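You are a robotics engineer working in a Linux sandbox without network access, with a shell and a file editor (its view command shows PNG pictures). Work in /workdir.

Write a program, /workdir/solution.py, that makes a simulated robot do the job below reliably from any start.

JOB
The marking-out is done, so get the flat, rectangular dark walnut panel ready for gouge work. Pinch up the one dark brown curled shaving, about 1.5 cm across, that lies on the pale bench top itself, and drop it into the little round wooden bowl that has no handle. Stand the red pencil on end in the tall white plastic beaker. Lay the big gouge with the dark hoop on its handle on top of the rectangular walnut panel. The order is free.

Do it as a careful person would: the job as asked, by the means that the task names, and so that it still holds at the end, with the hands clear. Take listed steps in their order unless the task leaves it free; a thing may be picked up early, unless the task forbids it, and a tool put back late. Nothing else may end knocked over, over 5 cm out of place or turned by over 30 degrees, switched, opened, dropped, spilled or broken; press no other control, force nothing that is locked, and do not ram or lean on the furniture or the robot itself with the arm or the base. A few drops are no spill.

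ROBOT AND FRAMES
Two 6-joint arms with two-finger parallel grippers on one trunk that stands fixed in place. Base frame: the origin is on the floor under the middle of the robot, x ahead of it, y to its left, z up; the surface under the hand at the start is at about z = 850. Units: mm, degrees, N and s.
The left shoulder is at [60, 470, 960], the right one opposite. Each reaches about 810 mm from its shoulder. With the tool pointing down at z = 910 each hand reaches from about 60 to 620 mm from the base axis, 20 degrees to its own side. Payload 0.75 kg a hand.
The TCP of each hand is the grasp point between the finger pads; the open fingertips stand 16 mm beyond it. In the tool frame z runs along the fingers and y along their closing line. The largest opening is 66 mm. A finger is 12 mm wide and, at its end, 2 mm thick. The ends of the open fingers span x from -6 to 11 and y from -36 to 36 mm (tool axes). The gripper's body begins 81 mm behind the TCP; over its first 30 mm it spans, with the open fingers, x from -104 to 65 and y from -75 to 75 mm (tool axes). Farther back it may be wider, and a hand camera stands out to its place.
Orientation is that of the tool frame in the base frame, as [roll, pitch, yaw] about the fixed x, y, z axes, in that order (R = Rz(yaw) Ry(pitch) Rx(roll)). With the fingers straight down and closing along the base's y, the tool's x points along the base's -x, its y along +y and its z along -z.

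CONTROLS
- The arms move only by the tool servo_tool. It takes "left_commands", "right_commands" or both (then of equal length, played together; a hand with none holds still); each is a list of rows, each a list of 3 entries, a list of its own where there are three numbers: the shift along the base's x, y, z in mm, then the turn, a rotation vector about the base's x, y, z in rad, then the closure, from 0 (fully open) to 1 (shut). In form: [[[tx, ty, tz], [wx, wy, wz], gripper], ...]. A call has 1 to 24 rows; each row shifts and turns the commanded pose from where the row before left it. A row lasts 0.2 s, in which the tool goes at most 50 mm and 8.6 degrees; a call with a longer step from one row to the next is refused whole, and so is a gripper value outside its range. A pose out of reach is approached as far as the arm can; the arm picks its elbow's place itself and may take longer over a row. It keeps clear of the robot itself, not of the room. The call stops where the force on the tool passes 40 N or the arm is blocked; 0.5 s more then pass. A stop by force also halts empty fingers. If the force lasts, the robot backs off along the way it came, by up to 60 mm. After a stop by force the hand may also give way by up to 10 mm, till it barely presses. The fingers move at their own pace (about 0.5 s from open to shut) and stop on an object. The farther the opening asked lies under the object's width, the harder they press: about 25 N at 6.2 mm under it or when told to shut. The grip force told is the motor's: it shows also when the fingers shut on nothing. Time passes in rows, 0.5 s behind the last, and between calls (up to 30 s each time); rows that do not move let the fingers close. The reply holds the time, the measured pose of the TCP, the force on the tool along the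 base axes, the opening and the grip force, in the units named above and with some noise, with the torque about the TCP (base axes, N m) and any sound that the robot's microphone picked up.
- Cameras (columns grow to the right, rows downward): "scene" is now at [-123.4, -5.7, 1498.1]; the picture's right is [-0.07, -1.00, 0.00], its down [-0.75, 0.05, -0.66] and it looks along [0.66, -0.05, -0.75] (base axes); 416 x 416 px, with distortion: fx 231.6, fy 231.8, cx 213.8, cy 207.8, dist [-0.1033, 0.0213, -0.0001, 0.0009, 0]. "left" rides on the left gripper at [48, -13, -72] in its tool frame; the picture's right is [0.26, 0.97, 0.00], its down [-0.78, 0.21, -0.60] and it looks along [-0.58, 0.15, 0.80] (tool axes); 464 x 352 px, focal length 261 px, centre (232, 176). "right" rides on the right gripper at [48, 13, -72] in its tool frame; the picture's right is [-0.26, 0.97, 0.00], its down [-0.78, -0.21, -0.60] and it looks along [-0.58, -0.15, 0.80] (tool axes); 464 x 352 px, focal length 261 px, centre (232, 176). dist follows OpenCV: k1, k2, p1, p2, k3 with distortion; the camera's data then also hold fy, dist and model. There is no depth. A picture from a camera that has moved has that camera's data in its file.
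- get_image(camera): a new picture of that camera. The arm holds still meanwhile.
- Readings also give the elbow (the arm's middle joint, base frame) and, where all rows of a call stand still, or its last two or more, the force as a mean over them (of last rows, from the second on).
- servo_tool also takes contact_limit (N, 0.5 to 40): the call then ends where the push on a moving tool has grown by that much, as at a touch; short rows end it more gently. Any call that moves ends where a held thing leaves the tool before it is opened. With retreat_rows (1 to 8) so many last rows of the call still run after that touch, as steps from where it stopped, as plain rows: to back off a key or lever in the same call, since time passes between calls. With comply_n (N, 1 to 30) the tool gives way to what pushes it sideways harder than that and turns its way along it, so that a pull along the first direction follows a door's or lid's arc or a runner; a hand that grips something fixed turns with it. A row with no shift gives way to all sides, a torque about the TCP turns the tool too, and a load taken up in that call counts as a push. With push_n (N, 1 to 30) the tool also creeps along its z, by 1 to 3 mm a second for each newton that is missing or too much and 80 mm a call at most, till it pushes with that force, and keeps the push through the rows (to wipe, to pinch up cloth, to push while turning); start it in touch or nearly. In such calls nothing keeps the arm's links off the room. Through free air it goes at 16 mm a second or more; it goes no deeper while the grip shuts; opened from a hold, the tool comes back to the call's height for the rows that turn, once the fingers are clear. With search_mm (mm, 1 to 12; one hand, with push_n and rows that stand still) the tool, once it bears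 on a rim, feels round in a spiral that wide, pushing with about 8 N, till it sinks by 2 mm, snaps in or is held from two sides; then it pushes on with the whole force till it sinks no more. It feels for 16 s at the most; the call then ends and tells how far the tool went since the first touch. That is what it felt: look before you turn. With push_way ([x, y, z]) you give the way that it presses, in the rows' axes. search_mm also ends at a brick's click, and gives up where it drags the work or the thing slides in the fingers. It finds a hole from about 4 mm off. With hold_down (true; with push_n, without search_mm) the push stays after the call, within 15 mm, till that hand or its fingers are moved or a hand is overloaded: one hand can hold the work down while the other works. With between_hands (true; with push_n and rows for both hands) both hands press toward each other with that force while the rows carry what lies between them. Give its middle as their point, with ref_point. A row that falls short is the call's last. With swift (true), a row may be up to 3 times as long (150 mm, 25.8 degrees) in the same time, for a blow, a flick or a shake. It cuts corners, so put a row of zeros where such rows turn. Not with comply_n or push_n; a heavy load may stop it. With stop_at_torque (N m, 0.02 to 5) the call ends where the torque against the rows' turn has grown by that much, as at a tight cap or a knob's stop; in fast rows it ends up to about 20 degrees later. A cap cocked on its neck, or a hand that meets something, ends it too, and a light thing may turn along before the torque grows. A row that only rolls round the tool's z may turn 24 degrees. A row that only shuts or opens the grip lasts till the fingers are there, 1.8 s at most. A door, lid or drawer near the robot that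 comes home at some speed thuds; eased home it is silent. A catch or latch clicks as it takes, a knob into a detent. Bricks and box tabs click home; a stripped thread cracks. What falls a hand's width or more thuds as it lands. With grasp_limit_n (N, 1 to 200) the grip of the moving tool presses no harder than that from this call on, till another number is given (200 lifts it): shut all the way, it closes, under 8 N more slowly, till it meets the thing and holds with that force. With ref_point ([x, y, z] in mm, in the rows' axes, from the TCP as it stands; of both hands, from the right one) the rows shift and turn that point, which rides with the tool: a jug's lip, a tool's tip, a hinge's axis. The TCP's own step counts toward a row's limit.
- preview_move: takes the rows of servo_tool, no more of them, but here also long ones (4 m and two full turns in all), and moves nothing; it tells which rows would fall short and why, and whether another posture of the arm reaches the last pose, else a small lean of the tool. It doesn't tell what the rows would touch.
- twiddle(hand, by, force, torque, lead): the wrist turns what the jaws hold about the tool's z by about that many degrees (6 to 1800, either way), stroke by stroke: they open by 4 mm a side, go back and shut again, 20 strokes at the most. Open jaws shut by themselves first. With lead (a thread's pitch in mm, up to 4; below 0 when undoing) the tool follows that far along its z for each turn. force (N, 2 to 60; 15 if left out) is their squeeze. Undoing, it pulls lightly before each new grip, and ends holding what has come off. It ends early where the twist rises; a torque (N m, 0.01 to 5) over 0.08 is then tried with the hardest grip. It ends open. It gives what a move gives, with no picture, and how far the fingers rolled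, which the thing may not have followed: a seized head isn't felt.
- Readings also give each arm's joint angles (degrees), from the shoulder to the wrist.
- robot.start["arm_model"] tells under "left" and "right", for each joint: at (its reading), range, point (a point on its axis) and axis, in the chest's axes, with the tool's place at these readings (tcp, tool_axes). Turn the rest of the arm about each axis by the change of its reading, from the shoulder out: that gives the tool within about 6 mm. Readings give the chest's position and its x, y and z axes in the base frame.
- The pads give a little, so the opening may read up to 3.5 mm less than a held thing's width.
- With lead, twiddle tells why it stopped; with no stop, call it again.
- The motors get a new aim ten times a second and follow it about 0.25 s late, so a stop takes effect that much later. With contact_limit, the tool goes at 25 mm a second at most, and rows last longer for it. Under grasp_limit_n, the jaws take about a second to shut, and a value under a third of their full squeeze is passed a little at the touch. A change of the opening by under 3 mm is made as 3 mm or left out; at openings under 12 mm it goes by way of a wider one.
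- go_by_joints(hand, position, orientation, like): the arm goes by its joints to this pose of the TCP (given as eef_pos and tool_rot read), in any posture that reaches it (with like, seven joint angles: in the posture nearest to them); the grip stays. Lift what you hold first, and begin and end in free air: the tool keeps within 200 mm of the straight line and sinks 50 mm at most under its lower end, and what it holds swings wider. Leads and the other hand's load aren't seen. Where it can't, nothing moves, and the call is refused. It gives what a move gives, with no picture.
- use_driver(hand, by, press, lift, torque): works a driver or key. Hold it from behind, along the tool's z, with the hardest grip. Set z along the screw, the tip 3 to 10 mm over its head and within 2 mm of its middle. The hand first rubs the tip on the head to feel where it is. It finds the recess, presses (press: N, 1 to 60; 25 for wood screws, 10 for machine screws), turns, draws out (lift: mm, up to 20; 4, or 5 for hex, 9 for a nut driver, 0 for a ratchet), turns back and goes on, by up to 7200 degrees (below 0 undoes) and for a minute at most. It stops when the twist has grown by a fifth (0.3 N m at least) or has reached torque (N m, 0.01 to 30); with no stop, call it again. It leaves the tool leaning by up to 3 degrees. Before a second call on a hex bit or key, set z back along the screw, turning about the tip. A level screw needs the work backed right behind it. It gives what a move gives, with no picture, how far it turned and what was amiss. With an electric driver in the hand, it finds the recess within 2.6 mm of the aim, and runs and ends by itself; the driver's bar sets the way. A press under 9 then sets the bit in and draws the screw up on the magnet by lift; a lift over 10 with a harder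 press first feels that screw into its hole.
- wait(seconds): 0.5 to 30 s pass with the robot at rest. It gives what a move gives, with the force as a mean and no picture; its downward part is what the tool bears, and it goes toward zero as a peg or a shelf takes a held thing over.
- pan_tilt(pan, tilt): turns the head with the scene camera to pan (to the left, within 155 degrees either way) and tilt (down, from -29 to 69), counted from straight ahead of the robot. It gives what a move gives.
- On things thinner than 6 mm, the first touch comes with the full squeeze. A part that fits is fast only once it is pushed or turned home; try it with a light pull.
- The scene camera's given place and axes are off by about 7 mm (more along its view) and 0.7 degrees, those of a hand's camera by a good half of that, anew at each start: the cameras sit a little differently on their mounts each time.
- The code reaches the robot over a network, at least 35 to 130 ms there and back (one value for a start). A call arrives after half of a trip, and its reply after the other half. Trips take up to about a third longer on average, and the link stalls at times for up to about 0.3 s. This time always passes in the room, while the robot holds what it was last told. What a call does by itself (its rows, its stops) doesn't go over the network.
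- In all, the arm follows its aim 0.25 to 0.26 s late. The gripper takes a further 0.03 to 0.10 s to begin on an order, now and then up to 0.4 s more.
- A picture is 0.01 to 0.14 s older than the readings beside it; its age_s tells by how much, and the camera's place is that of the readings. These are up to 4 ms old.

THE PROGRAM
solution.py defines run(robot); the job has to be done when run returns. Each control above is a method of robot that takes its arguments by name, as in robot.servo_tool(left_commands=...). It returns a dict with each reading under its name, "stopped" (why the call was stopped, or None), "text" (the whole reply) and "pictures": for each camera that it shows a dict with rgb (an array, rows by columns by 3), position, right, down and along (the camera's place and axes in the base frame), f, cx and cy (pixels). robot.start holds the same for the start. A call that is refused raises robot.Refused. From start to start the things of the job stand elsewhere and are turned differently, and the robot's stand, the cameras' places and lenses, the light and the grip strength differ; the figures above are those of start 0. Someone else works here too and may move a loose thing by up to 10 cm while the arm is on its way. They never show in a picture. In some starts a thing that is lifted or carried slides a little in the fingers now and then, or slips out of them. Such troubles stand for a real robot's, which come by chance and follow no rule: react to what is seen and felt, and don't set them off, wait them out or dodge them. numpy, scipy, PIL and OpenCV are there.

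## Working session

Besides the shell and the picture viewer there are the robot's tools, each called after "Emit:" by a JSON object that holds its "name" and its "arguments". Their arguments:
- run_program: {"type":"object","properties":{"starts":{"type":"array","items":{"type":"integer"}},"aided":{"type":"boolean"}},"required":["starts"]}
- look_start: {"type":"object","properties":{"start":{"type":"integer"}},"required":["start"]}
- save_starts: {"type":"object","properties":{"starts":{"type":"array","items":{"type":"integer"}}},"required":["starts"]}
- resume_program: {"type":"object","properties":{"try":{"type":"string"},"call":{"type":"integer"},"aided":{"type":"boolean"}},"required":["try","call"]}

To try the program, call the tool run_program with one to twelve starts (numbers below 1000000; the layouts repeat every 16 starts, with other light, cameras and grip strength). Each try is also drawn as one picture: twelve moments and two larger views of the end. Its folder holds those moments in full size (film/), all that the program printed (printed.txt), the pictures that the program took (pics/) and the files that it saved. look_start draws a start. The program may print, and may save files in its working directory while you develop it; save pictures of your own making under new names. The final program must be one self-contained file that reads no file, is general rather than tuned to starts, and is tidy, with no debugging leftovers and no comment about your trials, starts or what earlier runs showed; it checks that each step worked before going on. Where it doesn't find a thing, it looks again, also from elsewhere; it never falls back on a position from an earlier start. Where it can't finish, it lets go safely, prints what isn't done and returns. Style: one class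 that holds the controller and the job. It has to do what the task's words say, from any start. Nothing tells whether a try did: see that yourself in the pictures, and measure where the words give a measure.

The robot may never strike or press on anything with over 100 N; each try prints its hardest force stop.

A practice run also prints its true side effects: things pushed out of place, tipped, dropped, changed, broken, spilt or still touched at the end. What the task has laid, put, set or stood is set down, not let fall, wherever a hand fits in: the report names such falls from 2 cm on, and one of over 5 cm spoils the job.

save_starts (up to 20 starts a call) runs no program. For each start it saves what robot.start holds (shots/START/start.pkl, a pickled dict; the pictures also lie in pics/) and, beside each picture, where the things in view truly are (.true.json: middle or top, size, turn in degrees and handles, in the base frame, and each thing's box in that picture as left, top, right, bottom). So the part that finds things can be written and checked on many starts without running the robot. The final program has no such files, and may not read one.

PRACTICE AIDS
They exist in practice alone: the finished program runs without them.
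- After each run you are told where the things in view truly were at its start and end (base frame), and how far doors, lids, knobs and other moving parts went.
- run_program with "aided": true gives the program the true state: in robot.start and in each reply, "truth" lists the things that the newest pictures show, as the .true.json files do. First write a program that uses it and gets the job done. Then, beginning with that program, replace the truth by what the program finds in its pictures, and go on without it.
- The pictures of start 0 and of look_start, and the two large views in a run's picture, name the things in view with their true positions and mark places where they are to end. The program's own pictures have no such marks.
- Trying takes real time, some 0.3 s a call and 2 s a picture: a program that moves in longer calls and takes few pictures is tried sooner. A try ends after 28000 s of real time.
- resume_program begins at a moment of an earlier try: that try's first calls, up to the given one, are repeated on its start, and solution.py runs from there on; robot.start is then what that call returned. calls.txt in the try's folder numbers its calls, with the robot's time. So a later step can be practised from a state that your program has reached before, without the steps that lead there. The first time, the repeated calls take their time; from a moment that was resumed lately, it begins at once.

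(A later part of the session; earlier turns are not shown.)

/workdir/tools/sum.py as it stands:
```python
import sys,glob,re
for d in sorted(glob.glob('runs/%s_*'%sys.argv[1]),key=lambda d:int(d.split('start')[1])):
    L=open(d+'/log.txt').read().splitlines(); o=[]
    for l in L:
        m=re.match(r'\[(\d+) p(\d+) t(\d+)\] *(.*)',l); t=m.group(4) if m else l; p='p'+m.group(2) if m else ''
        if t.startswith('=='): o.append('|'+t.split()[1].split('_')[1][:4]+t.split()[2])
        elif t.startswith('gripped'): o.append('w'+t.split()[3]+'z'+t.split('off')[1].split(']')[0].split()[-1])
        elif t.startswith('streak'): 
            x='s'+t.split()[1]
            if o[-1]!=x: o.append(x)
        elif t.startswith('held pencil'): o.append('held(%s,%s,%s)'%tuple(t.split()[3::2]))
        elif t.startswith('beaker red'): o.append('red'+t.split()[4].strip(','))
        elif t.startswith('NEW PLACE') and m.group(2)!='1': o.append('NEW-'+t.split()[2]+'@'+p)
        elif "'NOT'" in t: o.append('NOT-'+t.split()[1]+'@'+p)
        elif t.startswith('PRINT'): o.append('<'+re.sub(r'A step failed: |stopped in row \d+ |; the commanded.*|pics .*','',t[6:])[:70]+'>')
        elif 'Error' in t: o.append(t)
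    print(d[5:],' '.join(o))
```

Emit:
{"name": "run_program", "arguments": {"starts": [208,212,213,214,215,216,217,218,219,220,221,222]}}

```text
start 208: the program ran to its end; ended at 682 s after 340 calls; force stops 1, the hardest at 44 N; side effects: none; picture: runs/024_start208/film.png
truly, at the start (base frame, mm): small wooden bowl middle [542.0, 341.0, 864.0], turned -75.0 degrees; pencil middle [285.0, -53.0, 854.0], turned 75.0 degrees; white plastic beaker middle [315.0, -223.0, 933.0], turned -51.0 degrees; hooped carving gouge middle [522.0, 42.0, 863.0], turned -76.0 degrees; walnut panel middle [320.0, 197.0, 861.0], turned -144.0 degrees
truly, at the end (base frame, mm): curled shaving middle [470.0, 297.0, 853.0], turned 141.0 degrees; small wooden bowl middle [542.0, 341.0, 864.0], turned -75.0 degrees; white plastic beaker middle [315.0, -223.0, 933.0], turned -51.0 degrees; hooped carving gouge middle [348.0, 273.0, 885.0], turned -143.0 degrees; walnut panel middle [349.0, 273.0, 861.0], turned -143.0 degrees; drill plug middle [650.0, 470.0, 905.0], turned 0.0 degrees
truly, parts that move: sliding clamp jaw slides from -88 (shut) to 85 (open) mm: -0.5 at the start, -0.5 to -0.5 on the way, -0.5 at the end; vice handle turns from 0 (shut) to 6300 (open) degrees: 3734 at the start, 3734 to 3734 on the way, 3734 at the end; vice jaw slides from 0 (shut) to 70 (open) mm: 41.5 at the start, 41.5 to 41.5 on the way, 41.5 at the end; clamp release lever turns from 0 (shut) to 18 (open) degrees: -0 at the start, -0 to -0 on the way, -0 at the end; clamp trigger turns from 0 (shut) to 18 (open) degrees: -0 at the start, -0 to -0 on the way, -0 at the end
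A step failed: stopped in row 7 (left hand): the force on the tool passed its limit at 44 N (the readings are from after the stop); the commanded pose is now the measured one
A step failed: the left hand cannot take the shaving
A step failed: the left hand cannot take the shaving
A step failed: the left hand cannot take the shaving
A step failed: the left hand cannot take the shaving
A step failed: the left hand cannot take the shaving
A step failed: the left hand cannot take the shaving
A step failed: the left hand cannot take the shaving
A step failed: the left hand cannot take the shaving
A step failed: the left hand cannot take the shaving
A step failed: the left hand cannot take the shaving
A step failed: the left hand cannot take the shaving
Not done: the shaving is not in the bowl
calls 340 pics 83 time 681.4 cpu 77

start 212: the program ran to its end; ended at 296 s after 161 calls; force stops 0; side effects: none; picture: runs/024_start212/film.png
truly, at the start (base frame, mm): small wooden bowl middle [548.0, 317.0, 864.0], turned 45.0 degrees; pencil middle [347.0, -69.0, 854.0], turned 3.0 degrees; white plastic beaker middle [495.0, -273.0, 933.0], turned 151.0 degrees; hooped carving gouge middle [553.0, 107.0, 863.0], turned 86.0 degrees; walnut panel middle [367.0, 134.0, 861.0], turned -1.0 degrees
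truly, at the end (base frame, mm): curled shaving middle [491.0, 345.0, 858.0], turned 160.0 degrees; small wooden bowl middle [493.0, 346.0, 864.0], turned 55.0 degrees; white plastic beaker middle [495.0, -273.0, 933.0], turned 151.0 degrees; hooped carving gouge middle [373.0, 135.0, 885.0], turned 0.0 degrees; walnut panel middle [367.0, 134.0, 861.0], turned -1.0 degrees
truly, parts that move: sliding clamp jaw slides from -88 (shut) to 85 (open) mm: -0.5 at the start, -0.5 to -0.5 on the way, -0.5 at the end; vice handle turns from 0 (shut) to 6300 (open) degrees: 3734 at the start, 3734 to 3734 on the way, 3734 at the end; clamp release lever turns from 0 (shut) to 18 (open) degrees: -0 at the start, -0 to -0 on the way, -0 at the end; vice jaw slides from 0 (shut) to 70 (open) mm: 41.5 at the start, 41.5 to 41.5 on the way, 41.5 at the end; clamp trigger turns from 0 (shut) to 18 (open) degrees: -0 at the start, -0 to -0 on the way, -0 at the end
All done.
calls 161 pics 34 time 295.6 cpu 25

start 213: the program ran to its end; ended at 407 s after 201 calls; force stops 0; side effects: none; picture: runs/024_start213/film.png
truly, at the start (base frame, mm): small wooden bowl middle [527.0, 409.0, 864.0], turned 173.0 degrees; pencil middle [359.0, -67.0, 854.0], turned -157.0 degrees; white plastic beaker middle [382.0, -195.0, 933.0], turned 25.0 degrees; hooped carving gouge middle [548.0, 48.0, 863.0], turned -90.0 degrees; walnut panel middle [332.0, 128.0, 861.0], turned 155.0 degrees
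truly, at the end (base frame, mm): small wooden bowl middle [527.0, 409.0, 864.0], turned 173.0 degrees; white plastic beaker middle [382.0, -195.0, 933.0], turned 25.0 degrees; hooped carving gouge middle [340.0, 126.0, 885.0], turned -23.0 degrees; walnut panel middle [332.0, 128.0, 861.0], turned 155.0 degrees; drill plug middle [650.0, 470.0, 905.0], turned 0.0 degrees
truly, parts that move: sliding clamp jaw slides from -88 (shut) to 85 (open) mm: -0.5 at the start, -0.5 to -0.5 on the way, -0.5 at the end; vice handle turns from 0 (shut) to 6300 (open) degrees: 3734 at the start, 3734 to 3734 on the way, 3734 at the end; vice jaw slides from 0 (shut) to 70 (open) mm: 41.5 at the start, 41.5 to 41.5 on the way, 41.5 at the end; clamp release lever turns from 0 (shut) to 18 (open) degrees: -0 at the start, -0 to -0 on the way, -0 at the end; clamp trigger turns from 0 (shut) to 18 (open) degrees: -0 at the start, -0 to -0 on the way, -0 at the end
A step failed: stopped in row 3 (left hand): the held thing left the tool; the commanded pose is now the measured one
All done.
calls 201 pics 43 time 406.4 cpu 33

start 214: the program ran to its end; ended at 646 s after 306 calls; force stops 0; side effects: none; picture: runs/024_start214/film.png
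truly, at the start (base frame, mm): small wooden bowl middle [548.0, 301.0, 864.0], turned -74.0 degrees; pencil middle [264.0, -25.0, 854.0], turned 84.0 degrees; white plastic beaker middle [439.0, -146.0, 933.0], turned 153.0 degrees; hooped carving gouge middle [569.0, 65.0, 863.0], turned 98.0 degrees; walnut panel middle [422.0, 97.0, 861.0], turned 66.0 degrees
truly, at the end (base frame, mm): small wooden bowl middle [548.0, 301.0, 864.0], turned -75.0 degrees; white plastic beaker middle [439.0, -146.0, 933.0], turned 153.0 degrees; hooped carving gouge middle [504.0, 89.0, 863.0], turned 67.0 degrees; walnut panel middle [422.0, 97.0, 861.0], turned 66.0 degrees
truly, parts that move: sliding clamp jaw slides from -88 (shut) to 85 (open) mm: -0.5 at the start, -0.5 to -0.5 on the way, -0.5 at the end; vice handle turns from 0 (shut) to 6300 (open) degrees: 3734 at the start, 3734 to 3734 on the way, 3734 at the end; vice jaw slides from 0 (shut) to 70 (open) mm: 41.5 at the start, 41.5 to 41.5 on the way, 41.5 at the end; clamp release lever turns from 0 (shut) to 18 (open) degrees: -0 at the start, -0 to -0 on the way, -0 at the end; clamp trigger turns from 0 (shut) to 18 (open) degrees: -0 at the start, -0 to -0 on the way, -0 at the end
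A step failed: stopped in row 12 (left hand): the held thing left the tool; the commanded pose is now the measured one
A step failed: the left hand cannot take the gouge
A step failed: the left hand cannot take the gouge
A step failed: the left hand cannot take the gouge
A step failed: the left hand cannot take the gouge
A step failed: the left hand cannot take the gouge
A step failed: the left hand cannot take the gouge
A step failed: the left hand cannot take the gouge
A step failed: the left hand cannot take the gouge
A step failed: the left hand cannot take the gouge
A step failed: the left hand cannot take the gouge
A step failed: the left hand cannot take the gouge
Not done: the gouge is not on the panel
calls 306 pics 80 time 645.8 cpu 78

start 215: the program ran to its end; ended at 638 s after 332 calls; force stops 0; side effects: none; picture: runs/024_start215/film.png
truly, at the start (base frame, mm): small wooden bowl middle [588.0, 324.0, 864.0], turned -31.0 degrees; pencil middle [331.0, 138.0, 854.0], turned -98.0 degrees; white plastic beaker middle [394.0, -136.0, 933.0], turned 20.0 degrees; hooped carving gouge middle [589.0, 133.0, 863.0], turned 75.0 degrees; walnut panel middle [431.0, 105.0, 861.0], turned 88.0 degrees
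truly, at the end (base frame, mm): small wooden bowl middle [588.0, 324.0, 864.0], turned -31.0 degrees; white plastic beaker middle [394.0, -136.0, 933.0], turned 20.0 degrees; hooped carving gouge middle [589.0, 133.0, 863.0], turned 75.0 degrees; walnut panel middle [431.0, 105.0, 861.0], turned 88.0 degrees
truly, parts that move: sliding clamp jaw slides from -88 (shut) to 85 (open) mm: -0.5 at the start, -0.5 to -0.5 on the way, -0.5 at the end; clamp release lever turns from 0 (shut) to 18 (open) degrees: -0 at the start, -0 to -0 on the way, -0 at the end; vice handle turns from 0 (shut) to 6300 (open) degrees: 3734 at the start, 3734 to 3734 on the way, 3734 at the end; vice jaw slides from 0 (shut) to 70 (open) mm: 41.5 at the start, 41.5 to 41.5 on the way, 41.5 at the end; clamp trigger turns from 0 (shut) to 18 (open) degrees: -0 at the start, -0 to -0 on the way, -0 at the end
A step failed: the bowl is not to be found
A step failed: the panel is not to be found
A step failed: the bowl is not to be found
A step failed: 'panel'
Not done: the shaving is not in the bowl; the gouge is not on the panel
calls 332 pics 119 time 637.7 cpu 74

start 216: the program ran to its end; ended at 303 s after 158 calls; force stops 0; side effects: none; picture: runs/024_start216/film.png
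truly, at the start (base frame, mm): small wooden bowl middle [520.0, 382.0, 864.0], turned -62.0 degrees; pencil middle [321.0, -97.0, 854.0], turned 171.0 degrees; white plastic beaker middle [431.0, -215.0, 933.0], turned -71.0 degrees; hooped carving gouge middle [557.0, 76.0, 863.0], turned 109.0 degrees; walnut panel middle [401.0, 101.0, 861.0], turned -93.0 degrees
truly, at the end (base frame, mm): small wooden bowl middle [530.0, 467.0, 864.0], turned -65.0 degrees; white plastic beaker middle [431.0, -215.0, 933.0], turned -71.0 degrees; hooped carving gouge middle [402.0, 103.0, 886.0], turned 79.0 degrees; walnut panel middle [400.0, 101.0, 861.0], turned -93.0 degrees; drill plug middle [650.0, 470.0, 905.0], turned 0.0 degrees
truly, parts that move: sliding clamp jaw slides from -88 (shut) to 85 (open) mm: -0.5 at the start, -0.5 to -0.5 on the way, -0.5 at the end; vice handle turns from 0 (shut) to 6300 (open) degrees: 3734 at the start, 3734 to 3734 on the way, 3734 at the end; vice jaw slides from 0 (shut) to 70 (open) mm: 41.5 at the start, 41.5 to 41.5 on the way, 41.5 at the end; clamp release lever turns from 0 (shut) to 18 (open) degrees: -0 at the start, -0 to -0 on the way, -0 at the end; clamp trigger turns from 0 (shut) to 18 (open) degrees: -0 at the start, -0 to -0 on the way, -0 at the end
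All done.
calls 158 pics 36 time 302.5 cpu 26

start 217: the program ran to its end; ended at 350 s after 196 calls; force stops 0; side effects: none; picture: runs/024_start217/film.png
truly, at the start (base frame, mm): curled shaving middle [377.0, 294.0, 853.0], turned 44.0 degrees; small wooden bowl middle [512.0, 346.0, 864.0], turned 52.0 degrees; pencil middle [278.0, -82.0, 854.0], turned -113.0 degrees; white plastic beaker middle [434.0, -345.0, 933.0], turned -113.0 degrees; hooped carving gouge middle [532.0, -95.0, 863.0], turned -89.0 degrees; walnut panel middle [420.0, 2.0, 861.0], turned 91.0 degrees; drill plug middle [650.0, 370.0, 905.0], turned 0.0 degrees; one-hand bar clamp middle [631.0, -315.0, 789.0], turned 10.0 degrees
truly, at the end (base frame, mm): small wooden bowl middle [512.0, 346.0, 864.0], turned 52.0 degrees; white plastic beaker middle [434.0, -345.0, 933.0], turned -113.0 degrees; hooped carving gouge middle [422.0, 5.0, 887.0], turned -90.0 degrees; walnut panel middle [418.0, 2.0, 861.0], turned 91.0 degrees
truly, parts that move: vice handle turns from 0 (shut) to 6300 (open) degrees: 3734 at the start, 3734 to 3734 on the way, 3734 at the end; vice jaw slides from 0 (shut) to 70 (open) mm: 41.5 at the start, 41.5 to 41.5 on the way, 41.5 at the end; sliding clamp jaw slides from -88 (shut) to 85 (open) mm: -0.5 at the start, -0.5 to -0.5 on the way, -0.5 at the end; clamp release lever turns from 0 (shut) to 18 (open) degrees: -0 at the start, -0 to -0 on the way, -0 at the end; clamp trigger turns from 0 (shut) to 18 (open) degrees: -0 at the start, -0 to -0 on the way, -0 at the end
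All done.
calls 196 pics 40 time 349.6 cpu 27

start 218: the program ran to its end; ended at 298 s after 161 calls; force stops 0; side effects: none; picture: runs/024_start218/film.png
truly, at the start (base frame, mm): curled shaving middle [414.0, 251.0, 853.0], turned 23.0 degrees; small wooden bowl middle [467.0, 310.0, 864.0], turned 92.0 degrees; pencil middle [428.0, -53.0, 854.0], turned 26.0 degrees; white plastic beaker middle [392.0, -292.0, 933.0], turned -88.0 degrees; hooped carving gouge middle [543.0, -66.0, 863.0], turned 89.0 degrees; walnut panel middle [337.0, 112.0, 861.0], turned -85.0 degrees; drill plug middle [650.0, 370.0, 905.0], turned 0.0 degrees; one-hand bar clamp middle [631.0, -315.0, 789.0], turned 10.0 degrees
truly, at the end (base frame, mm): small wooden bowl middle [467.0, 310.0, 864.0], turned 92.0 degrees; white plastic beaker middle [392.0, -292.0, 933.0], turned -88.0 degrees; hooped carving gouge middle [336.0, 124.0, 885.0], turned 95.0 degrees; walnut panel middle [337.0, 112.0, 861.0], turned -85.0 degrees
truly, parts that move: sliding clamp jaw slides from -88 (shut) to 85 (open) mm: -0.5 at the start, -0.5 to -0.5 on the way, -0.5 at the end; vice handle turns from 0 (shut) to 6300 (open) degrees: 3734 at the start, 3734 to 3734 on the way, 3734 at the end; vice jaw slides from 0 (shut) to 70 (open) mm: 41.5 at the start, 41.5 to 41.5 on the way, 41.5 at the end; clamp release lever turns from 0 (shut) to 18 (open) degrees: -0 at the start, -0 to -0 on the way, -0 at the end; clamp trigger turns from 0 (shut) to 18 (open) degrees: -0 at the start, -0 to -0 on the way, -0 at the end
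All done.
calls 161 pics 35 time 298.2 cpu 25

start 219: the program ran to its end; ended at 418 s after 214 calls; force stops 0; side effects: none; picture: runs/024_start219/film.png
truly, at the start (base frame, mm): small wooden bowl middle [563.0, 345.0, 864.0], turned 2.0 degrees; pencil middle [329.0, 7.0, 854.0], turned 101.0 degrees; white plastic beaker middle [347.0, -194.0, 933.0], turned 149.0 degrees; hooped carving gouge middle [605.0, 112.0, 863.0], turned 104.0 degrees; walnut panel middle [448.0, 85.0, 861.0], turned -82.0 degrees
truly, at the end (base frame, mm): small wooden bowl middle [563.0, 345.0, 864.0], turned 2.0 degrees; white plastic beaker middle [347.0, -194.0, 933.0], turned 149.0 degrees; hooped carving gouge middle [448.0, 91.0, 885.0], turned 90.0 degrees; walnut panel middle [448.0, 85.0, 861.0], turned -82.0 degrees
truly, parts that move: vice handle turns from 0 (shut) to 6300 (open) degrees: 3734 at the start, 3734 to 3734 on the way, 3734 at the end; vice jaw slides from 0 (shut) to 70 (open) mm: 41.5 at the start, 41.5 to 41.5 on the way, 41.5 at the end; sliding clamp jaw slides from -88 (shut) to 85 (open) mm: -0.5 at the start, -0.5 to -0.5 on the way, -0.5 at the end; clamp release lever turns from 0 (shut) to 18 (open) degrees: -0 at the start, -0 to -0 on the way, -0 at the end; clamp trigger turns from 0 (shut) to 18 (open) degrees: -0 at the start, -0 to -0 on the way, -0 at the end
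All done.
calls 214 pics 39 time 418.3 cpu 27

start 220: the program ran to its end; ended at 431 s after 232 calls; force stops 0; side effects: none; picture: runs/024_start220/film.png
truly, at the start (base frame, mm): small wooden bowl middle [523.0, 384.0, 864.0], turned 154.0 degrees; pencil middle [289.0, -22.0, 854.0], turned -135.0 degrees; white plastic beaker middle [279.0, -212.0, 933.0], turned 146.0 degrees; hooped carving gouge middle [561.0, 50.0, 863.0], turned -99.0 degrees; walnut panel middle [343.0, 145.0, 861.0], turned -174.0 degrees
truly, at the end (base frame, mm): small wooden bowl middle [523.0, 384.0, 864.0], turned 154.0 degrees; pencil middle [301.0, -207.0, 939.0], turned 28.0 degrees; white plastic beaker middle [279.0, -212.0, 933.0], turned 146.0 degrees; hooped carving gouge middle [343.0, 146.0, 885.0], turned -173.0 degrees; walnut panel middle [343.0, 145.0, 861.0], turned -174.0 degrees
truly, parts that move: sliding clamp jaw slides from -88 (shut) to 85 (open) mm: -0.5 at the start, -0.5 to -0.5 on the way, -0.5 at the end; vice handle turns from 0 (shut) to 6300 (open) degrees: 3734 at the start, 3734 to 3734 on the way, 3734 at the end; vice jaw slides from 0 (shut) to 70 (open) mm: 41.5 at the start, 41.5 to 41.5 on the way, 41.5 at the end; clamp release lever turns from 0 (shut) to 18 (open) degrees: -0 at the start, -0 to -0 on the way, -0 at the end; clamp trigger turns from 0 (shut) to 18 (open) degrees: -0 at the start, -0 to -0 on the way, -0 at the end
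A step failed: stopped in row 6 (right hand): the held thing left the tool; the commanded pose is now the measured one
All done.
calls 232 pics 44 time 431.0 cpu 34

start 221: the program ran to its end; ended at 291 s after 156 calls; force stops 0; side effects: none; picture: runs/024_start221/film.png
truly, at the start (base frame, mm): small wooden bowl middle [501.0, 411.0, 864.0], turned 71.0 degrees; pencil middle [394.0, -63.0, 854.0], turned 179.0 degrees; white plastic beaker middle [395.0, -155.0, 933.0], turned 104.0 degrees; hooped carving gouge middle [543.0, 129.0, 863.0], turned -83.0 degrees; walnut panel middle [346.0, 200.0, 861.0], turned -168.0 degrees
truly, at the end (base frame, mm): small wooden bowl middle [501.0, 411.0, 864.0], turned 71.0 degrees; white plastic beaker middle [395.0, -155.0, 933.0], turned 104.0 degrees; hooped carving gouge middle [342.0, 201.0, 886.0], turned -169.0 degrees; walnut panel middle [346.0, 200.0, 861.0], turned -168.0 degrees; drill plug middle [650.0, 470.0, 905.0], turned 0.0 degrees
truly, parts that move: vice handle turns from 0 (shut) to 6300 (open) degrees: 3734 at the start, 3734 to 3734 on the way, 3734 at the end; vice jaw slides from 0 (shut) to 70 (open) mm: 41.5 at the start, 41.5 to 41.5 on the way, 41.5 at the end; clamp release lever turns from 0 (shut) to 18 (open) degrees: -0 at the start, -0 to -0 on the way, -0 at the end; sliding clamp jaw slides from -88 (shut) to 85 (open) mm: -0.5 at the start, -0.5 to -0.5 on the way, -0.5 at the end; clamp trigger turns from 0 (shut) to 18 (open) degrees: -0 at the start, -0 to -0 on the way, -0 at the end
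All done.
calls 156 pics 34 time 290.6 cpu 25

start 222: the program ran to its end; ended at 286 s after 160 calls; force stops 0; side effects: none; picture: runs/024_start222/film.png
truly, at the start (base frame, mm): curled shaving middle [339.0, 261.0, 853.0], turned -34.0 degrees; small wooden bowl middle [486.0, 190.0, 864.0], turned 27.0 degrees; pencil middle [315.0, -198.0, 854.0], turned -85.0 degrees; white plastic beaker middle [404.0, -268.0, 933.0], turned 20.0 degrees; hooped carving gouge middle [549.0, -89.0, 863.0], turned -105.0 degrees; walnut panel middle [417.0, -1.0, 861.0], turned -88.0 degrees; drill plug middle [650.0, 370.0, 905.0], turned 0.0 degrees; one-hand bar clamp middle [631.0, -315.0, 789.0], turned 10.0 degrees
truly, at the end (base frame, mm): curled shaving middle [480.0, 195.0, 858.0], turned -30.0 degrees; small wooden bowl middle [486.0, 190.0, 864.0], turned 27.0 degrees; white plastic beaker middle [404.0, -268.0, 933.0], turned 20.0 degrees; hooped carving gouge middle [422.0, -1.0, 886.0], turned -88.0 degrees; walnut panel middle [416.0, -1.0, 861.0], turned -87.0 degrees
truly, parts that move: vice handle turns from 0 (shut) to 6300 (open) degrees: 3734 at the start, 3734 to 3734 on the way, 3734 at the end; vice jaw slides from 0 (shut) to 70 (open) mm: 41.5 at the start, 41.5 to 41.5 on the way, 41.5 at the end; clamp release lever turns from 0 (shut) to 18 (open) degrees: -0 at the start, -0 to -0 on the way, -0 at the end; sliding clamp jaw slides from -88 (shut) to 85 (open) mm: -0.5 at the start, -0.5 to -0.5 on the way, -0.5 at the end; clamp trigger turns from 0 (shut) to 18 (open) degrees: -0 at the start, -0 to -0 on the way, -0 at the end
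All done.
calls 160 pics 33 time 286.3 cpu 24
```

```bash
cd /workdir && python tools/sum.py 024; grep -v 'shift miss\|  head' runs/024_start208/log.txt | cut -c1-170 | head -60
```

```text
024_start208 |shav0 <(left hand): the force on the tool passed its limit at 44 N (the readi> NEW-panel@p11 |shav1 <the left hand cannot take the shaving> |shav2 <the left hand cannot take the shaving> |shav3 <the left hand cannot take the shaving> |shav4 <the left hand cannot take the shaving> |shav5 <the left hand cannot take the shaving> |shav6 |penc0 red0 w6.0z-0.4 w6.5z1.6 held(1.00,0.5,0) |penc1 red199 |goug0 w27.5z-0.4 |goug1 |shav0 NEW-bowl@p57 <the left hand cannot take the shaving> NEW-bowl@p58 |shav1 <the left hand cannot take the shaving> |shav2 <the left hand cannot take the shaving> |shav3 <the left hand cannot take the shaving> |shav4 <the left hand cannot take the shaving> |shav5 <the left hand cannot take the shaving> |shav6 |penc0 red151 |goug0 <Not done: the shaving is not in the bowl> <calls 340 >
024_start212 |shav0 NEW-bowl@p10 w4.0z0.4 NOT-bowl@p12 |shav1 s4.28 |penc0 red0 w6.3z-0.1 held(1.00,0.5,10) |penc1 red167 |goug0 w28.1z4.1 |goug1 NEW-gouge@p34 <All done.> <calls 161 >
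024_start213 |shav0 <(left hand): the held thing left the tool> |shav1 w3.7z-0.2 |shav2 s3.22 |penc0 red0 w6.3z2. held(1.00,0.5,-2) |penc1 red245 |goug0 w28.1z-0.6 |goug1 |shav0 s3.07 |penc0 red264 |goug0 <All done.> <calls 201 >
024_start214 |shav0 w3.9z-0.1 |shav1 s2.73 |penc0 red0 w6.6z1.9 held(1.00,0.5,10) |penc1 red197 |goug0 w28.1z1.4 <(left hand): the held thing left the tool> |goug1 <the left hand cannot take the gouge> |goug2 <the left hand cannot take the gouge> |goug3 <the left hand cannot take the gouge> |goug4 <the left hand cannot take the gouge> |goug5 <the left hand cannot take the gouge> |goug6 |shav0 s3.22 |penc0 red201 |goug0 <the left hand cannot take the gouge> |goug1 <the left hand cannot take the gouge> |goug2 <the left hand cannot take the gouge> |goug3 <the left hand cannot take the gouge> |goug4 <the left hand cannot take the gouge> |goug5 <the left hand cannot take the gouge> |goug6 <Not done: the gouge is not on the panel> <calls 306 >
024_start215 |shav0 NOT-bowl@p6 NEW-bowl@p7 NOT-bowl@p8 NOT-bowl@p9 NOT-bowl@p10 NOT-bowl@p11 NOT-bowl@p12 NOT-bowl@p13 NOT-bowl@p14 NOT-bowl@p15 NOT-bowl@p16 NOT-bowl@p21 NOT-bowl@p22 NOT-bowl@p23 NOT-bowl@p24 NOT-bowl@p25 NOT-bowl@p26 NOT-bowl@p27 NOT-bowl@p28 NOT-bowl@p29 NOT-bowl@p30 NOT-bowl@p31 NOT-bowl@p32 NOT-bowl@p33 NOT-bowl@p34 NOT-bowl@p35 NOT-bowl@p36 NOT-bowl@p37 NOT-bowl@p38 NOT-bowl@p39 NOT-bowl@p40 NOT-bowl@p41 <the bowl is not to be found> |penc0 red0 w6.2z-0.7 held(1.00,0.5,2) |penc1 red224 |goug0 NOT-panel@p50 NEW-panel@p51 NOT-panel@p52 NOT-panel@p53 NOT-panel@p54 NOT-panel@p55 NOT-panel@p56 NOT-panel@p57 NOT-panel@p58 NOT-panel@p59 NOT-panel@p60 NOT-panel@p61 NOT-panel@p62 NOT-panel@p63 NOT-panel@p64 NOT-panel@p65 NOT-panel@p66 NOT-panel@p67 NOT-panel@p68 NOT-panel@p69 NOT-panel@p70 NOT-panel@p71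 NOT-panel@p72 NOT-panel@p73 NOT-panel@p74 NOT-panel@p75 NOT-panel@p76 NOT-panel@p77 NOT-panel@p78 NOT-panel@p79 NOT-panel@p80 NOT-panel@p81 <the panel is not to be found> |shav0 NEW-bowl@p83 NOT-bowl@p84 NEW-bowl@p85 NOT-bowl@p86 NOT-bowl@p87 NOT-bowl@p88 NOT-bowl@p89 NOT-bowl@p90 NOT-bowl@p91 NOT-bowl@p92 NOT-bowl@p93 NOT-bowl@p94 NOT-bowl@p95 NOT-bowl@p96 NOT-bowl@p97 NOT-bowl@p98 NOT-bowl@p99 NOT-bowl@p100 NOT-bowl@p101 NOT-bowl@p102 NOT-bowl@p103 NOT-bowl@p104 NOT-bowl@p105 NOT-bowl@p106 NOT-bowl@p107 NOT-bowl@p108 NOT-bowl@p109 NOT-bowl@p110 NOT-bowl@p111 NOT-bowl@p112 NOT-bowl@p113 NOT-bowl@p114 NOT-bowl@p115 <the bowl is not to be found> |penc0 red218 |goug0 <'panel'> <Not done: the shaving is not in the bowl; the gouge is not on the pane> <calls 332 >
024_start216 |shav0 NOT-bowl@p6 NEW-bowl@p7 w3.7z0.1 |shav1 s3.90 |penc0 red0 w6.2z2.5 held(1.00,0.5,12) |penc1 red249 |goug0 w27.7z1. |goug1 <All done.> <calls 158 >
024_start217 |shav0 w3.0z-0. |shav1 s0.33 s0.30 s1.54 |penc0 red0 w6.2z1.8 w6.4z3.1 held(1.00,0.5,-20) |penc1 red244 |goug0 w28.1z1.4 |goug1 NEW-panel@p40 NEW-gouge@p40 <All done.> <calls 196 >
024_start218 |shav0 w3.7z-0.3 |shav1 s0.02 s0.44 s0.88 |penc0 red0 w6.6z2.4 held(1.00,0.5,-2) |penc1 red180 |goug0 w28.1z0.9 |goug1 <All done.> <calls 161 >
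024_start219 |shav0 NEW-bowl@p9 w4.2z0.1 NOT-bowl@p11 |shav1 s0.30 s0.21 s0.13 |penc0 red0 w5.7z-0.9 w6.8z-1.3 held(1.00,0.5,8) |penc1 red132 |goug0 w27.9z1.4 |goug1 <All done.> <calls 214 >
024_start220 |shav0 w3.0z-1.3 |shav1 s2.92 |penc0 red0 w5.9z0.6 w6.2z2.6 <(right hand): the held thing left the tool> |penc1 red0 w6.2z2.6 held(1.00,-1.0,-4) |penc2 red127 |goug0 w28.1z-0.3 |goug1 |shav0 s3.13 |penc0 red148 |goug0 <All done.> <calls 232 >
024_start221 |shav0 w3.0z0.1 |shav1 s0.65 |penc0 red0 w6.2z0.9 held(1.00,0.5,-2) |penc1 red214 |goug0 w27.8z-0.3 |goug1 <All done.> <calls 156 >
024_start222 |shav0 w3.9z0.5 |shav1 s3.97 |penc0 red0 w6.6z1.2 held(0.96,0.5,2) |penc1 red164 |goug0 w27.9z-0.2 |goug1 <All done.> <calls 160 >
[4 p1 t4]   NEW PLACE panel
[4 p1 t4]   NEW PLACE gouge
[4 p1 t4]   NEW PLACE pencil
[4 p1 t4]   NEW PLACE bowl
[4 p1 t4]   NEW PLACE beaker
[4 p1 t4] == put_shaving_in_bowl 0
[12 p5 t23]   cal left target [400. 426. 850.] ties 6 errors [-0.   0.3 -0.4  2.  -2.  -0.8 -1.5 -0.8  5.8]
[14 p6 t28]   hand bowl (fit=(0.85), place=([550., 334., 850.]), yaw=(0.0), seen=(0.99))
[17 p7 t37]   hand shaving (place=([477.5, 291.3, 850. ]), yaw=(2.45), fit=(1.0))
[19 p8 t39]   hand shaving (place=([477.6, 291.2, 850. ]), yaw=(2.46), fit=(1.0))
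[22 p10 t43]   hand shaving (place=([477.6, 290.8, 850. ]), yaw=(2.46), fit=(1.0))
   STOP {'left_eef_pos': [479.2, 295.9, 887.7], 'left_wrist_force': [-6.4, 1.9, -0.9], 'left_width': 23.8, 'left_finger_force': 0.1, 'right_eef_pos': [282.1, -500.6, 1155
PRINT A step failed: stopped in row 7 (left hand): the force on the tool passed its limit at 44 N (the readings are from after the stop); the commanded pose is now the me
[34 p11 t64]   NEW PLACE panel
[34 p11 t64] == put_shaving_in_bowl 1
[37 p12 t74]   hand bowl (fit=(0.85), place=([549., 334., 850.]), yaw=(0.0), seen=(1.0))
[39 p13 t77]   hand shaving (place=([478. , 290.9, 850. ]), yaw=(2.45), fit=(1.0))
PRINT A step failed: the left hand cannot take the shaving
[47 p15 t93] == put_shaving_in_bowl 2
[50 p16 t102]   hand bowl (fit=(0.81), place=([550., 334., 850.]), yaw=(0.0), seen=(1.0))
[52 p17 t105]   hand shaving (place=([478. , 290.6, 850. ]), yaw=(2.46), fit=(1.0))
PRINT A step failed: the left hand cannot take the shaving
[60 p19 t121] == put_shaving_in_bowl 3
[63 p20 t131]   hand bowl (fit=(0.86), place=([550., 334., 850.]), yaw=(0.0), seen=(1.0))
[65 p21 t133]   hand shaving (place=([478.1, 290.7, 850. ]), yaw=(2.45), fit=(0.97))
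PRINT A step failed: the left hand cannot take the shaving
[73 p23 t149] == put_shaving_in_bowl 4
[76 p24 t159]   hand bowl (fit=(0.83), place=([550., 334., 850.]), yaw=(0.0), seen=(1.0))
[78 p25 t162]   hand shaving (place=([477.9, 291. , 850. ]), yaw=(2.44), fit=(0.96))
PRINT A step failed: the left hand cannot take the shaving
[86 p27 t177] == put_shaving_in_bowl 5
[89 p28 t187]   hand bowl (fit=(0.85), place=([550., 334., 850.]), yaw=(0.0), seen=(1.0))
[91 p29 t190]   hand shaving (place=([478.4, 290.5, 850. ]), yaw=(2.45), fit=(0.97))
PRINT A step failed: the left hand cannot take the shaving
[99 p31 t205] == put_shaving_in_bowl 6
[102 p32 t215]   hand bowl (fit=(0.83), place=([550., 334., 850.]), yaw=(0.0), seen=(1.0))
[102 p32 t215] == stand_pencil_in_beaker 0
[112 p36 t240]   cal right target [ 400. -376.  850.] ties 6 errors [-0.   0.2 -0.1  0.4  0.9  2.4  4.4  2.8  2.8]
[114 p37 t244]   hand beaker (fit=(0.57), place=([ 313., -222.,  850.]), yaw=(0.0), seen=(1.0))
[114 p37 t244]   beaker red [0, 0, 0, 0, 0]
[116 p38 t248]   hand pencil (fit=(0.90), place=([283., -46., 850.]), yaw=(1.30), seen=(1.0))
[125 p41 t268]   hand pencil (fit=(0.90), place=([283., -47., 850.]), yaw=(1.30), seen=(1.0))
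[127 p42 t272]   hand pencil (fit=(0.66), place=([284., -42., 850.]), yaw=(1.30), seen=(0.85))
[131 p42 t280]   step 4.5 at 4.6 F [0.3, -0.3, 4.1] xy [-0.2  0.5]
[132 p42 t280]   step 3.0 at 1.7 F [-2.8, -6.2, 2.3] xy [-0.6 -0.1]
[133 p42 t281]   step 1.5 at 0.2 F [-2.5, -5.1, 4.1] xy [-0.7 -0.3]
[134 p42 t282]   step 0.0 at -0.2 F [0.8, 0.7, 5.3] xy [-0.8 -0.3]
[135 p42 t283]   step -1.5 at -0.4 F [1.5, 1.2, 10.0] xy [-0.5 -0.3]
[136 p42 t284]   step -3.0 at -0.5 F [0.7, -0.3, 9.2] xy [-0.4 -0.3]
[137 p42 t285]   eased 0.1 F [-2.9, -7.8, 0.3] xy [-0.6 -0.4]
[138 p42 t286]   gripped pencil width 6.0 force 33.2 off [-1.  -0.8 -0.4] F [-4.5, -8.6, 0.7]
[144 p42 t302]   step 8.5 at 7.7 F [3.4, 5.5, 5.5] xy [-0.3 -0. ]
[145 p42 t303]   step 7.0 at 7.3 F [3.1, 4.4, 6.7] xy [-0.1  0.2]
[146 p42 t304]   step 5.5 at 4.9 F [-0.6, 0.5, 5.0] xy [-0.3 -0.2]
[147 p42 t304]   step 4.0 at 4.1 F [4.0, 4.3, 7.0] xy [-0.1  0.2]
[148 p42 t305]   step 2.5 at 3.7 F [1.9, 4.6, 5.4] xy [-0.2  0.1]
[149 p42 t306]   step 1.0 at 1.5 F [3.6, 4.9, 7.8] xy [-0.2  0.1]
[150 p42 t307]   step -0.5 at 0.4 F [2.8, 5.6, 7.1] xy [-0.   0.5]
[151 p42 t308]   step -2.0 at -0.1 F [5.1, 6.3, 12.7] xy [-0.2  0.2]
[152 p42 t309]   step -3.5 at -0.1 F [9.0, 14.2, 14.0] xy [-0.2  0.2]
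```

View /workdir/runs/024_start208/film.png

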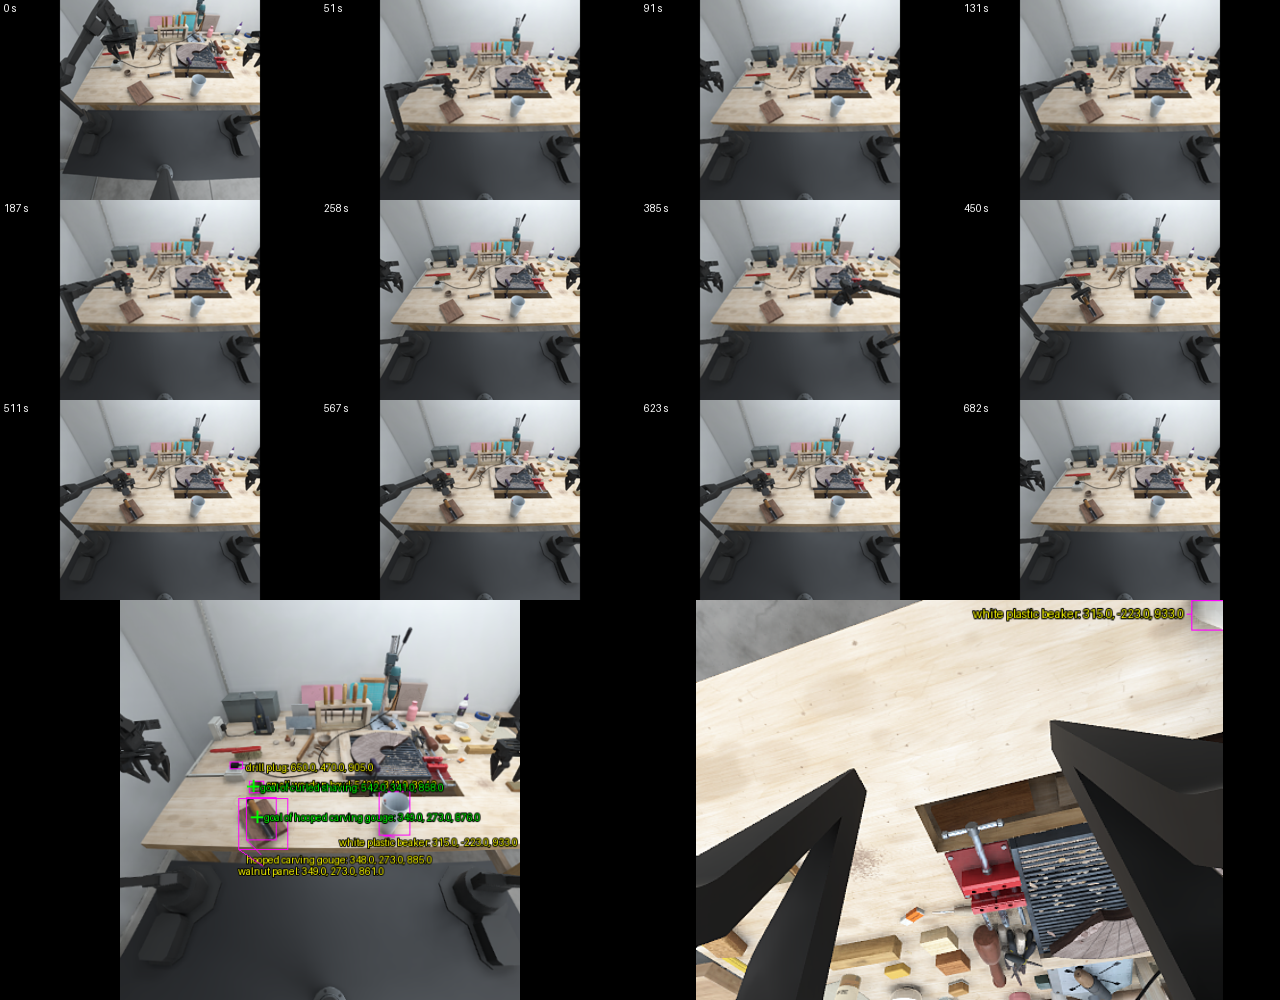

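```bash
cd /workdir && cat tools/pv.py; python tools/pv.py 024_start208 1.3 2 7 8 10 13; ls runs/024_start208 runs/024_start208/film; sed -n 15,40p runs/024_start208/calls.txt
```

```text
import sys, pickle, cv2, numpy as np
# pv.py run scale cols pic numbers...  -> viz/m.png
run,sc,cols=sys.argv[1],float(sys.argv[2]),int(sys.argv[3])
ims=[]
for a in sys.argv[4:]:
    r,_,k=a.rpartition(':'); L=pickle.load(open(f'runs/{r or run}/log.pkl','rb'))
    v=[v for v in L['views'] if v['pic']==int(k)][0]
    im=cv2.resize(v['rgb'][...,::-1],None,fx=sc,fy=sc,interpolation=cv2.INTER_CUBIC if sc>=1 else cv2.INTER_AREA).copy()
    cv2.putText(im,a,(3,14),0,0.5,(0,255,0),1); ims.append(im)
H=max(i.shape[0] for i in ims); W=max(i.shape[1] for i in ims)
G=np.zeros((-(-len(ims)//cols)*H,cols*W,3),np.uint8)
for k,i in enumerate(ims): G[k//cols*H:k//cols*H+i.shape[0],k%cols*W:k%cols*W+i.shape[1]]=i
cv2.imwrite('viz/m.png',G)
runs/024_start208:
calls.txt
film
film.png
log.pkl
log.txt
pics
printed.txt
solution.py

runs/024_start208/film:
00_0s.png
01_51s.png
02_91s.png
03_131s.png
04_187s.png
05_258s.png
06_385s.png
07_450s.png
08_511s.png
09_567s.png
10_623s.png
11_682s.png
15 32.9 s servo_tool
16 36.7 s servo_tool
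17 36.8 s get_image
18 38.6 s servo_tool
19 38.7 s get_image
20 39.4 s get_image
21 42.6 s servo_tool
22 42.7 s get_image
23 44.9 s servo_tool
24 46.8 s servo_tool
25 49.6 s servo_tool
26 50.9 s servo_tool
27 52.8 s servo_tool
28 54.0 s servo_tool
29 56.3 s servo_tool
30 60.9 s servo_tool
31 62.2 s servo_tool
32 63.1 s go_by_joints
33 63.9 s go_by_joints
34 64.0 s get_image
35 69.8 s servo_tool
36 74.1 s servo_tool
37 74.2 s get_image
38 76.9 s servo_tool
39 77.0 s get_image
40 77.9 s get_image
```

View /workdir/viz/m.png

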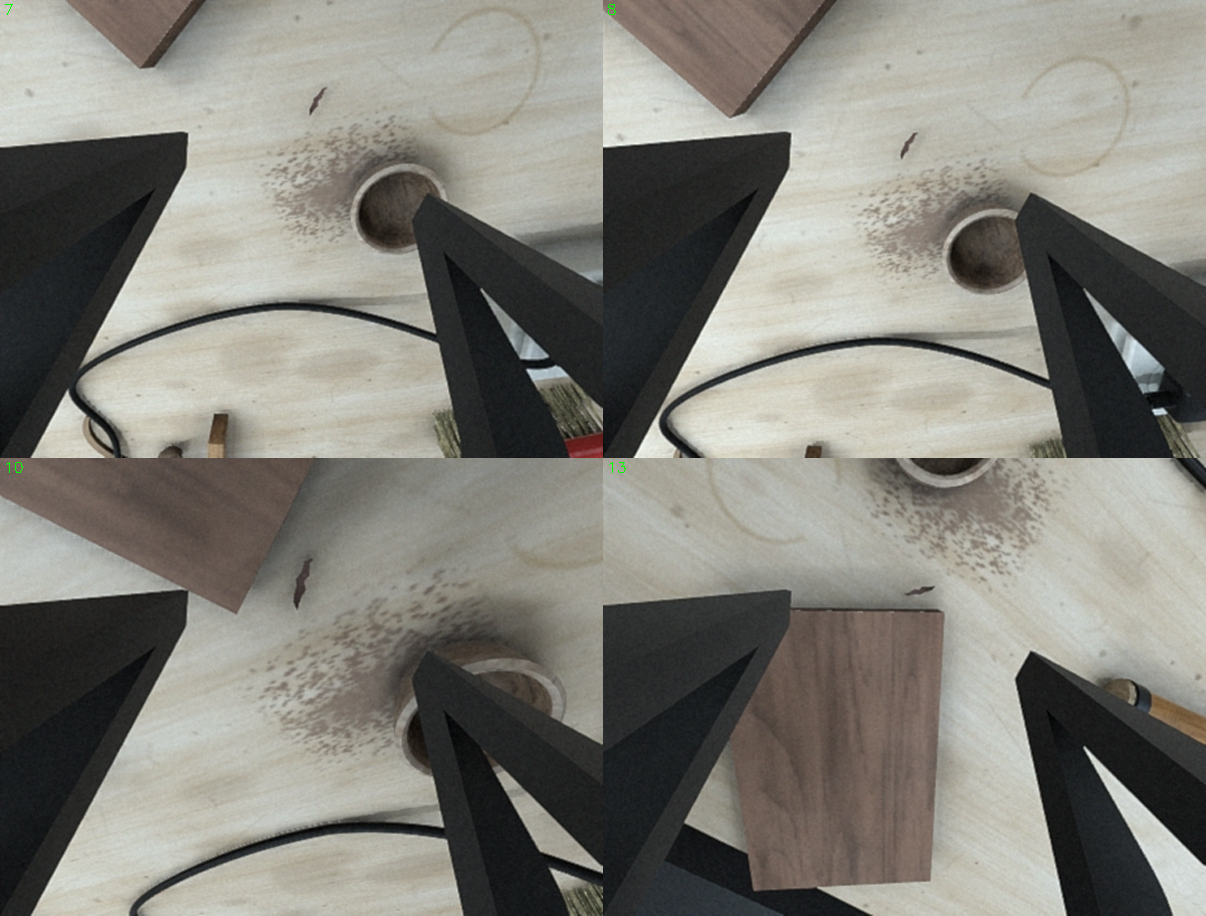

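```bash
cd /workdir && grep -v 'shift miss\|  head\|  step' runs/024_start214/log.txt | cut -c1-200 | sed -n 24,48p; grep -v 'shift miss\|  step' runs/024_start215/log.txt | cut -c1-150 | head -22;  python tools/pv.py 024_start215 1 3 1 2 6 50 024_start214:36 024_start214:37
```

```text
[71 p20 t137]   eased -0.0 F [-6.8, -9.2, 5.3] xy [-1.3 -1.8]
[72 p20 t139]   gripped pencil width 6.6 force 21.2 off [-0.6 -2.1  1.9] F [-1.8, -7.1, 5.8]
[79 p21 t160]   held pencil fit 1.00 swing 0.5 aside 10
[98 p22 t182] == stand_pencil_in_beaker 1
[101 p23 t190]   hand beaker (fit=(0.55), place=([ 452., -160.,  850.]), yaw=(0.0), seen=(1.0))
[101 p23 t190]   beaker red [315, 243, 197, 140, 103]
[101 p23 t190] == lay_gouge_on_panel 0
[106 p24 t209]   hand panel (fit=(0.84), place=([421.5,  99. , 850. ]), yaw=(1.16), seen=(0.91))
[108 p25 t213]   hand gouge (fit=(0.67), place=([571.5,  66. , 850. ]), yaw=(1.71), seen=(0.86))
[115 p27 t234]   hand gouge (fit=(0.70), place=([571.5,  68. , 850. ]), yaw=(1.71), seen=(0.87))
[124 p27 t244]   eased 0.0 F [-6.4, 4.7, 2.5] xy [ 1.2 -0.3]
[125 p27 t246]   gripped gouge width 28.1 force 21.2 off [ 1.2 -0.3  1.4] F [8.4, -6.8, 5.2]
   STOP {'left_eef_pos': [432.0, 73.3, 933.9], 'left_wrist_force': [-3.9, 2.7, -1.7], 'left_width': 0.0, 'left_finger_force': 16.4, 'right_eef_pos': [271.8, -483.3, 1162.7], 'right_wrist_force': [-2.5
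PRINT A step failed: stopped in row 12 (left hand): the held thing left the tool; the commanded pose is now the measured one
[135 p28 t264] == lay_gouge_on_panel 1
[138 p29 t274]   hand panel (fit=(0.82), place=([420.5,  99. , 850. ]), yaw=(1.16), seen=(0.91))
[140 p30 t276]   hand gouge (fit=(0.62), place=([505.5,  90. , 850. ]), yaw=(1.17), seen=(0.77))
[142 p31 t279]   hand gouge (fit=(0.81), place=([505.5,  90. , 850. ]), yaw=(1.17), seen=(0.99))
PRINT A step failed: the left hand cannot take the gouge
[150 p33 t294] == lay_gouge_on_panel 2
[153 p34 t303]   hand panel (fit=(0.83), place=([421.5,  99. , 850. ]), yaw=(1.16), seen=(0.91))
[155 p35 t306]   hand gouge (fit=(0.77), place=([505.5,  91. , 850. ]), yaw=(1.17), seen=(0.95))
PRINT A step failed: the left hand cannot take the gouge
[163 p37 t323] == lay_gouge_on_panel 3
[166 p38 t332]   hand panel (fit=(0.83), place=([420.5,  99. , 850. ]), yaw=(1.16), seen=(0.92))
[4 p1 t4]   head panel (fit=(0.84), place=([426., 101., 850.]), yaw=(1.52), seen=(1.0))
[4 p1 t4]   NEW PLACE panel
[4 p1 t4]   head gouge (fit=(0.53), place=([582., 128., 850.]), yaw=(1.31), seen=(1.0))
[4 p1 t4]   NEW PLACE gouge
[4 p1 t4]   head pencil (fit=(0.69), place=([327., 125., 850.]), yaw=(1.42), seen=(1.0))
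[4 p1 t4]   NEW PLACE pencil
[4 p1 t4]   head bowl (fit=(0.55), place=([581., 312., 850.]), yaw=(0.0), seen=(1.0))
[4 p1 t4]   NEW PLACE bowl
[4 p1 t4]   head beaker (fit=(0.60), place=([ 387., -138.,  850.]), yaw=(0.0), seen=(1.0))
[4 p1 t4]   NEW PLACE beaker
[4 p1 t4] == put_shaving_in_bowl 0
[12 p5 t22]   cal left target [400.  375.9 850. ] ties 0 errors [ 0.   0.   0.   0.   0.   0.  11.4 -2.  -3.6]
[14 p6 t26]   hand bowl ('NOT', (fit=(5.27e-17), place=([451., 446., 850.]), yaw=(0.0), seen=(0.0)))
[17 p7 t35]   head bowl (fit=(0.55), place=([581., 312., 850.]), yaw=(0.0), seen=(1.0))
[17 p7 t35]   NEW PLACE bowl
[19 p8 t39]   hand bowl ('NOT', (fit=(3.17e-17), place=([460.1, 306.3, 850. ]), yaw=(0.0), seen=(0.0)))
[21 p9 t41]   hand bowl ('NOT', (fit=(1.94e-16), place=([372.2, 263.6, 850. ]), yaw=(0.0), seen=(0.0)))
[23 p10 t44]   hand bowl ('NOT', (fit=(1.10e-16), place=([384.5, 401.3, 850. ]), yaw=(0.0), seen=(0.0)))
[25 p11 t47]   hand bowl ('NOT', (fit=(2.46e-18), place=([395.2, 268. , 850. ]), yaw=(0.0), seen=(0.0)))
[27 p12 t50]   hand bowl ('NOT', (fit=(1.94e-17), place=([215.2, 404.4, 850. ]), yaw=(0.0), seen=(0.0)))
[29 p13 t52]   hand bowl ('NOT', (fit=(7.13e-17), place=([198.6, 375.2, 850. ]), yaw=(0.0), seen=(0.0)))
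[31 p14 t56]   hand bowl ('NOT', (fit=(3.76e-17), place=([238.4, 248.2, 850. ]), yaw=(0.0), seen=(0.0)))
```

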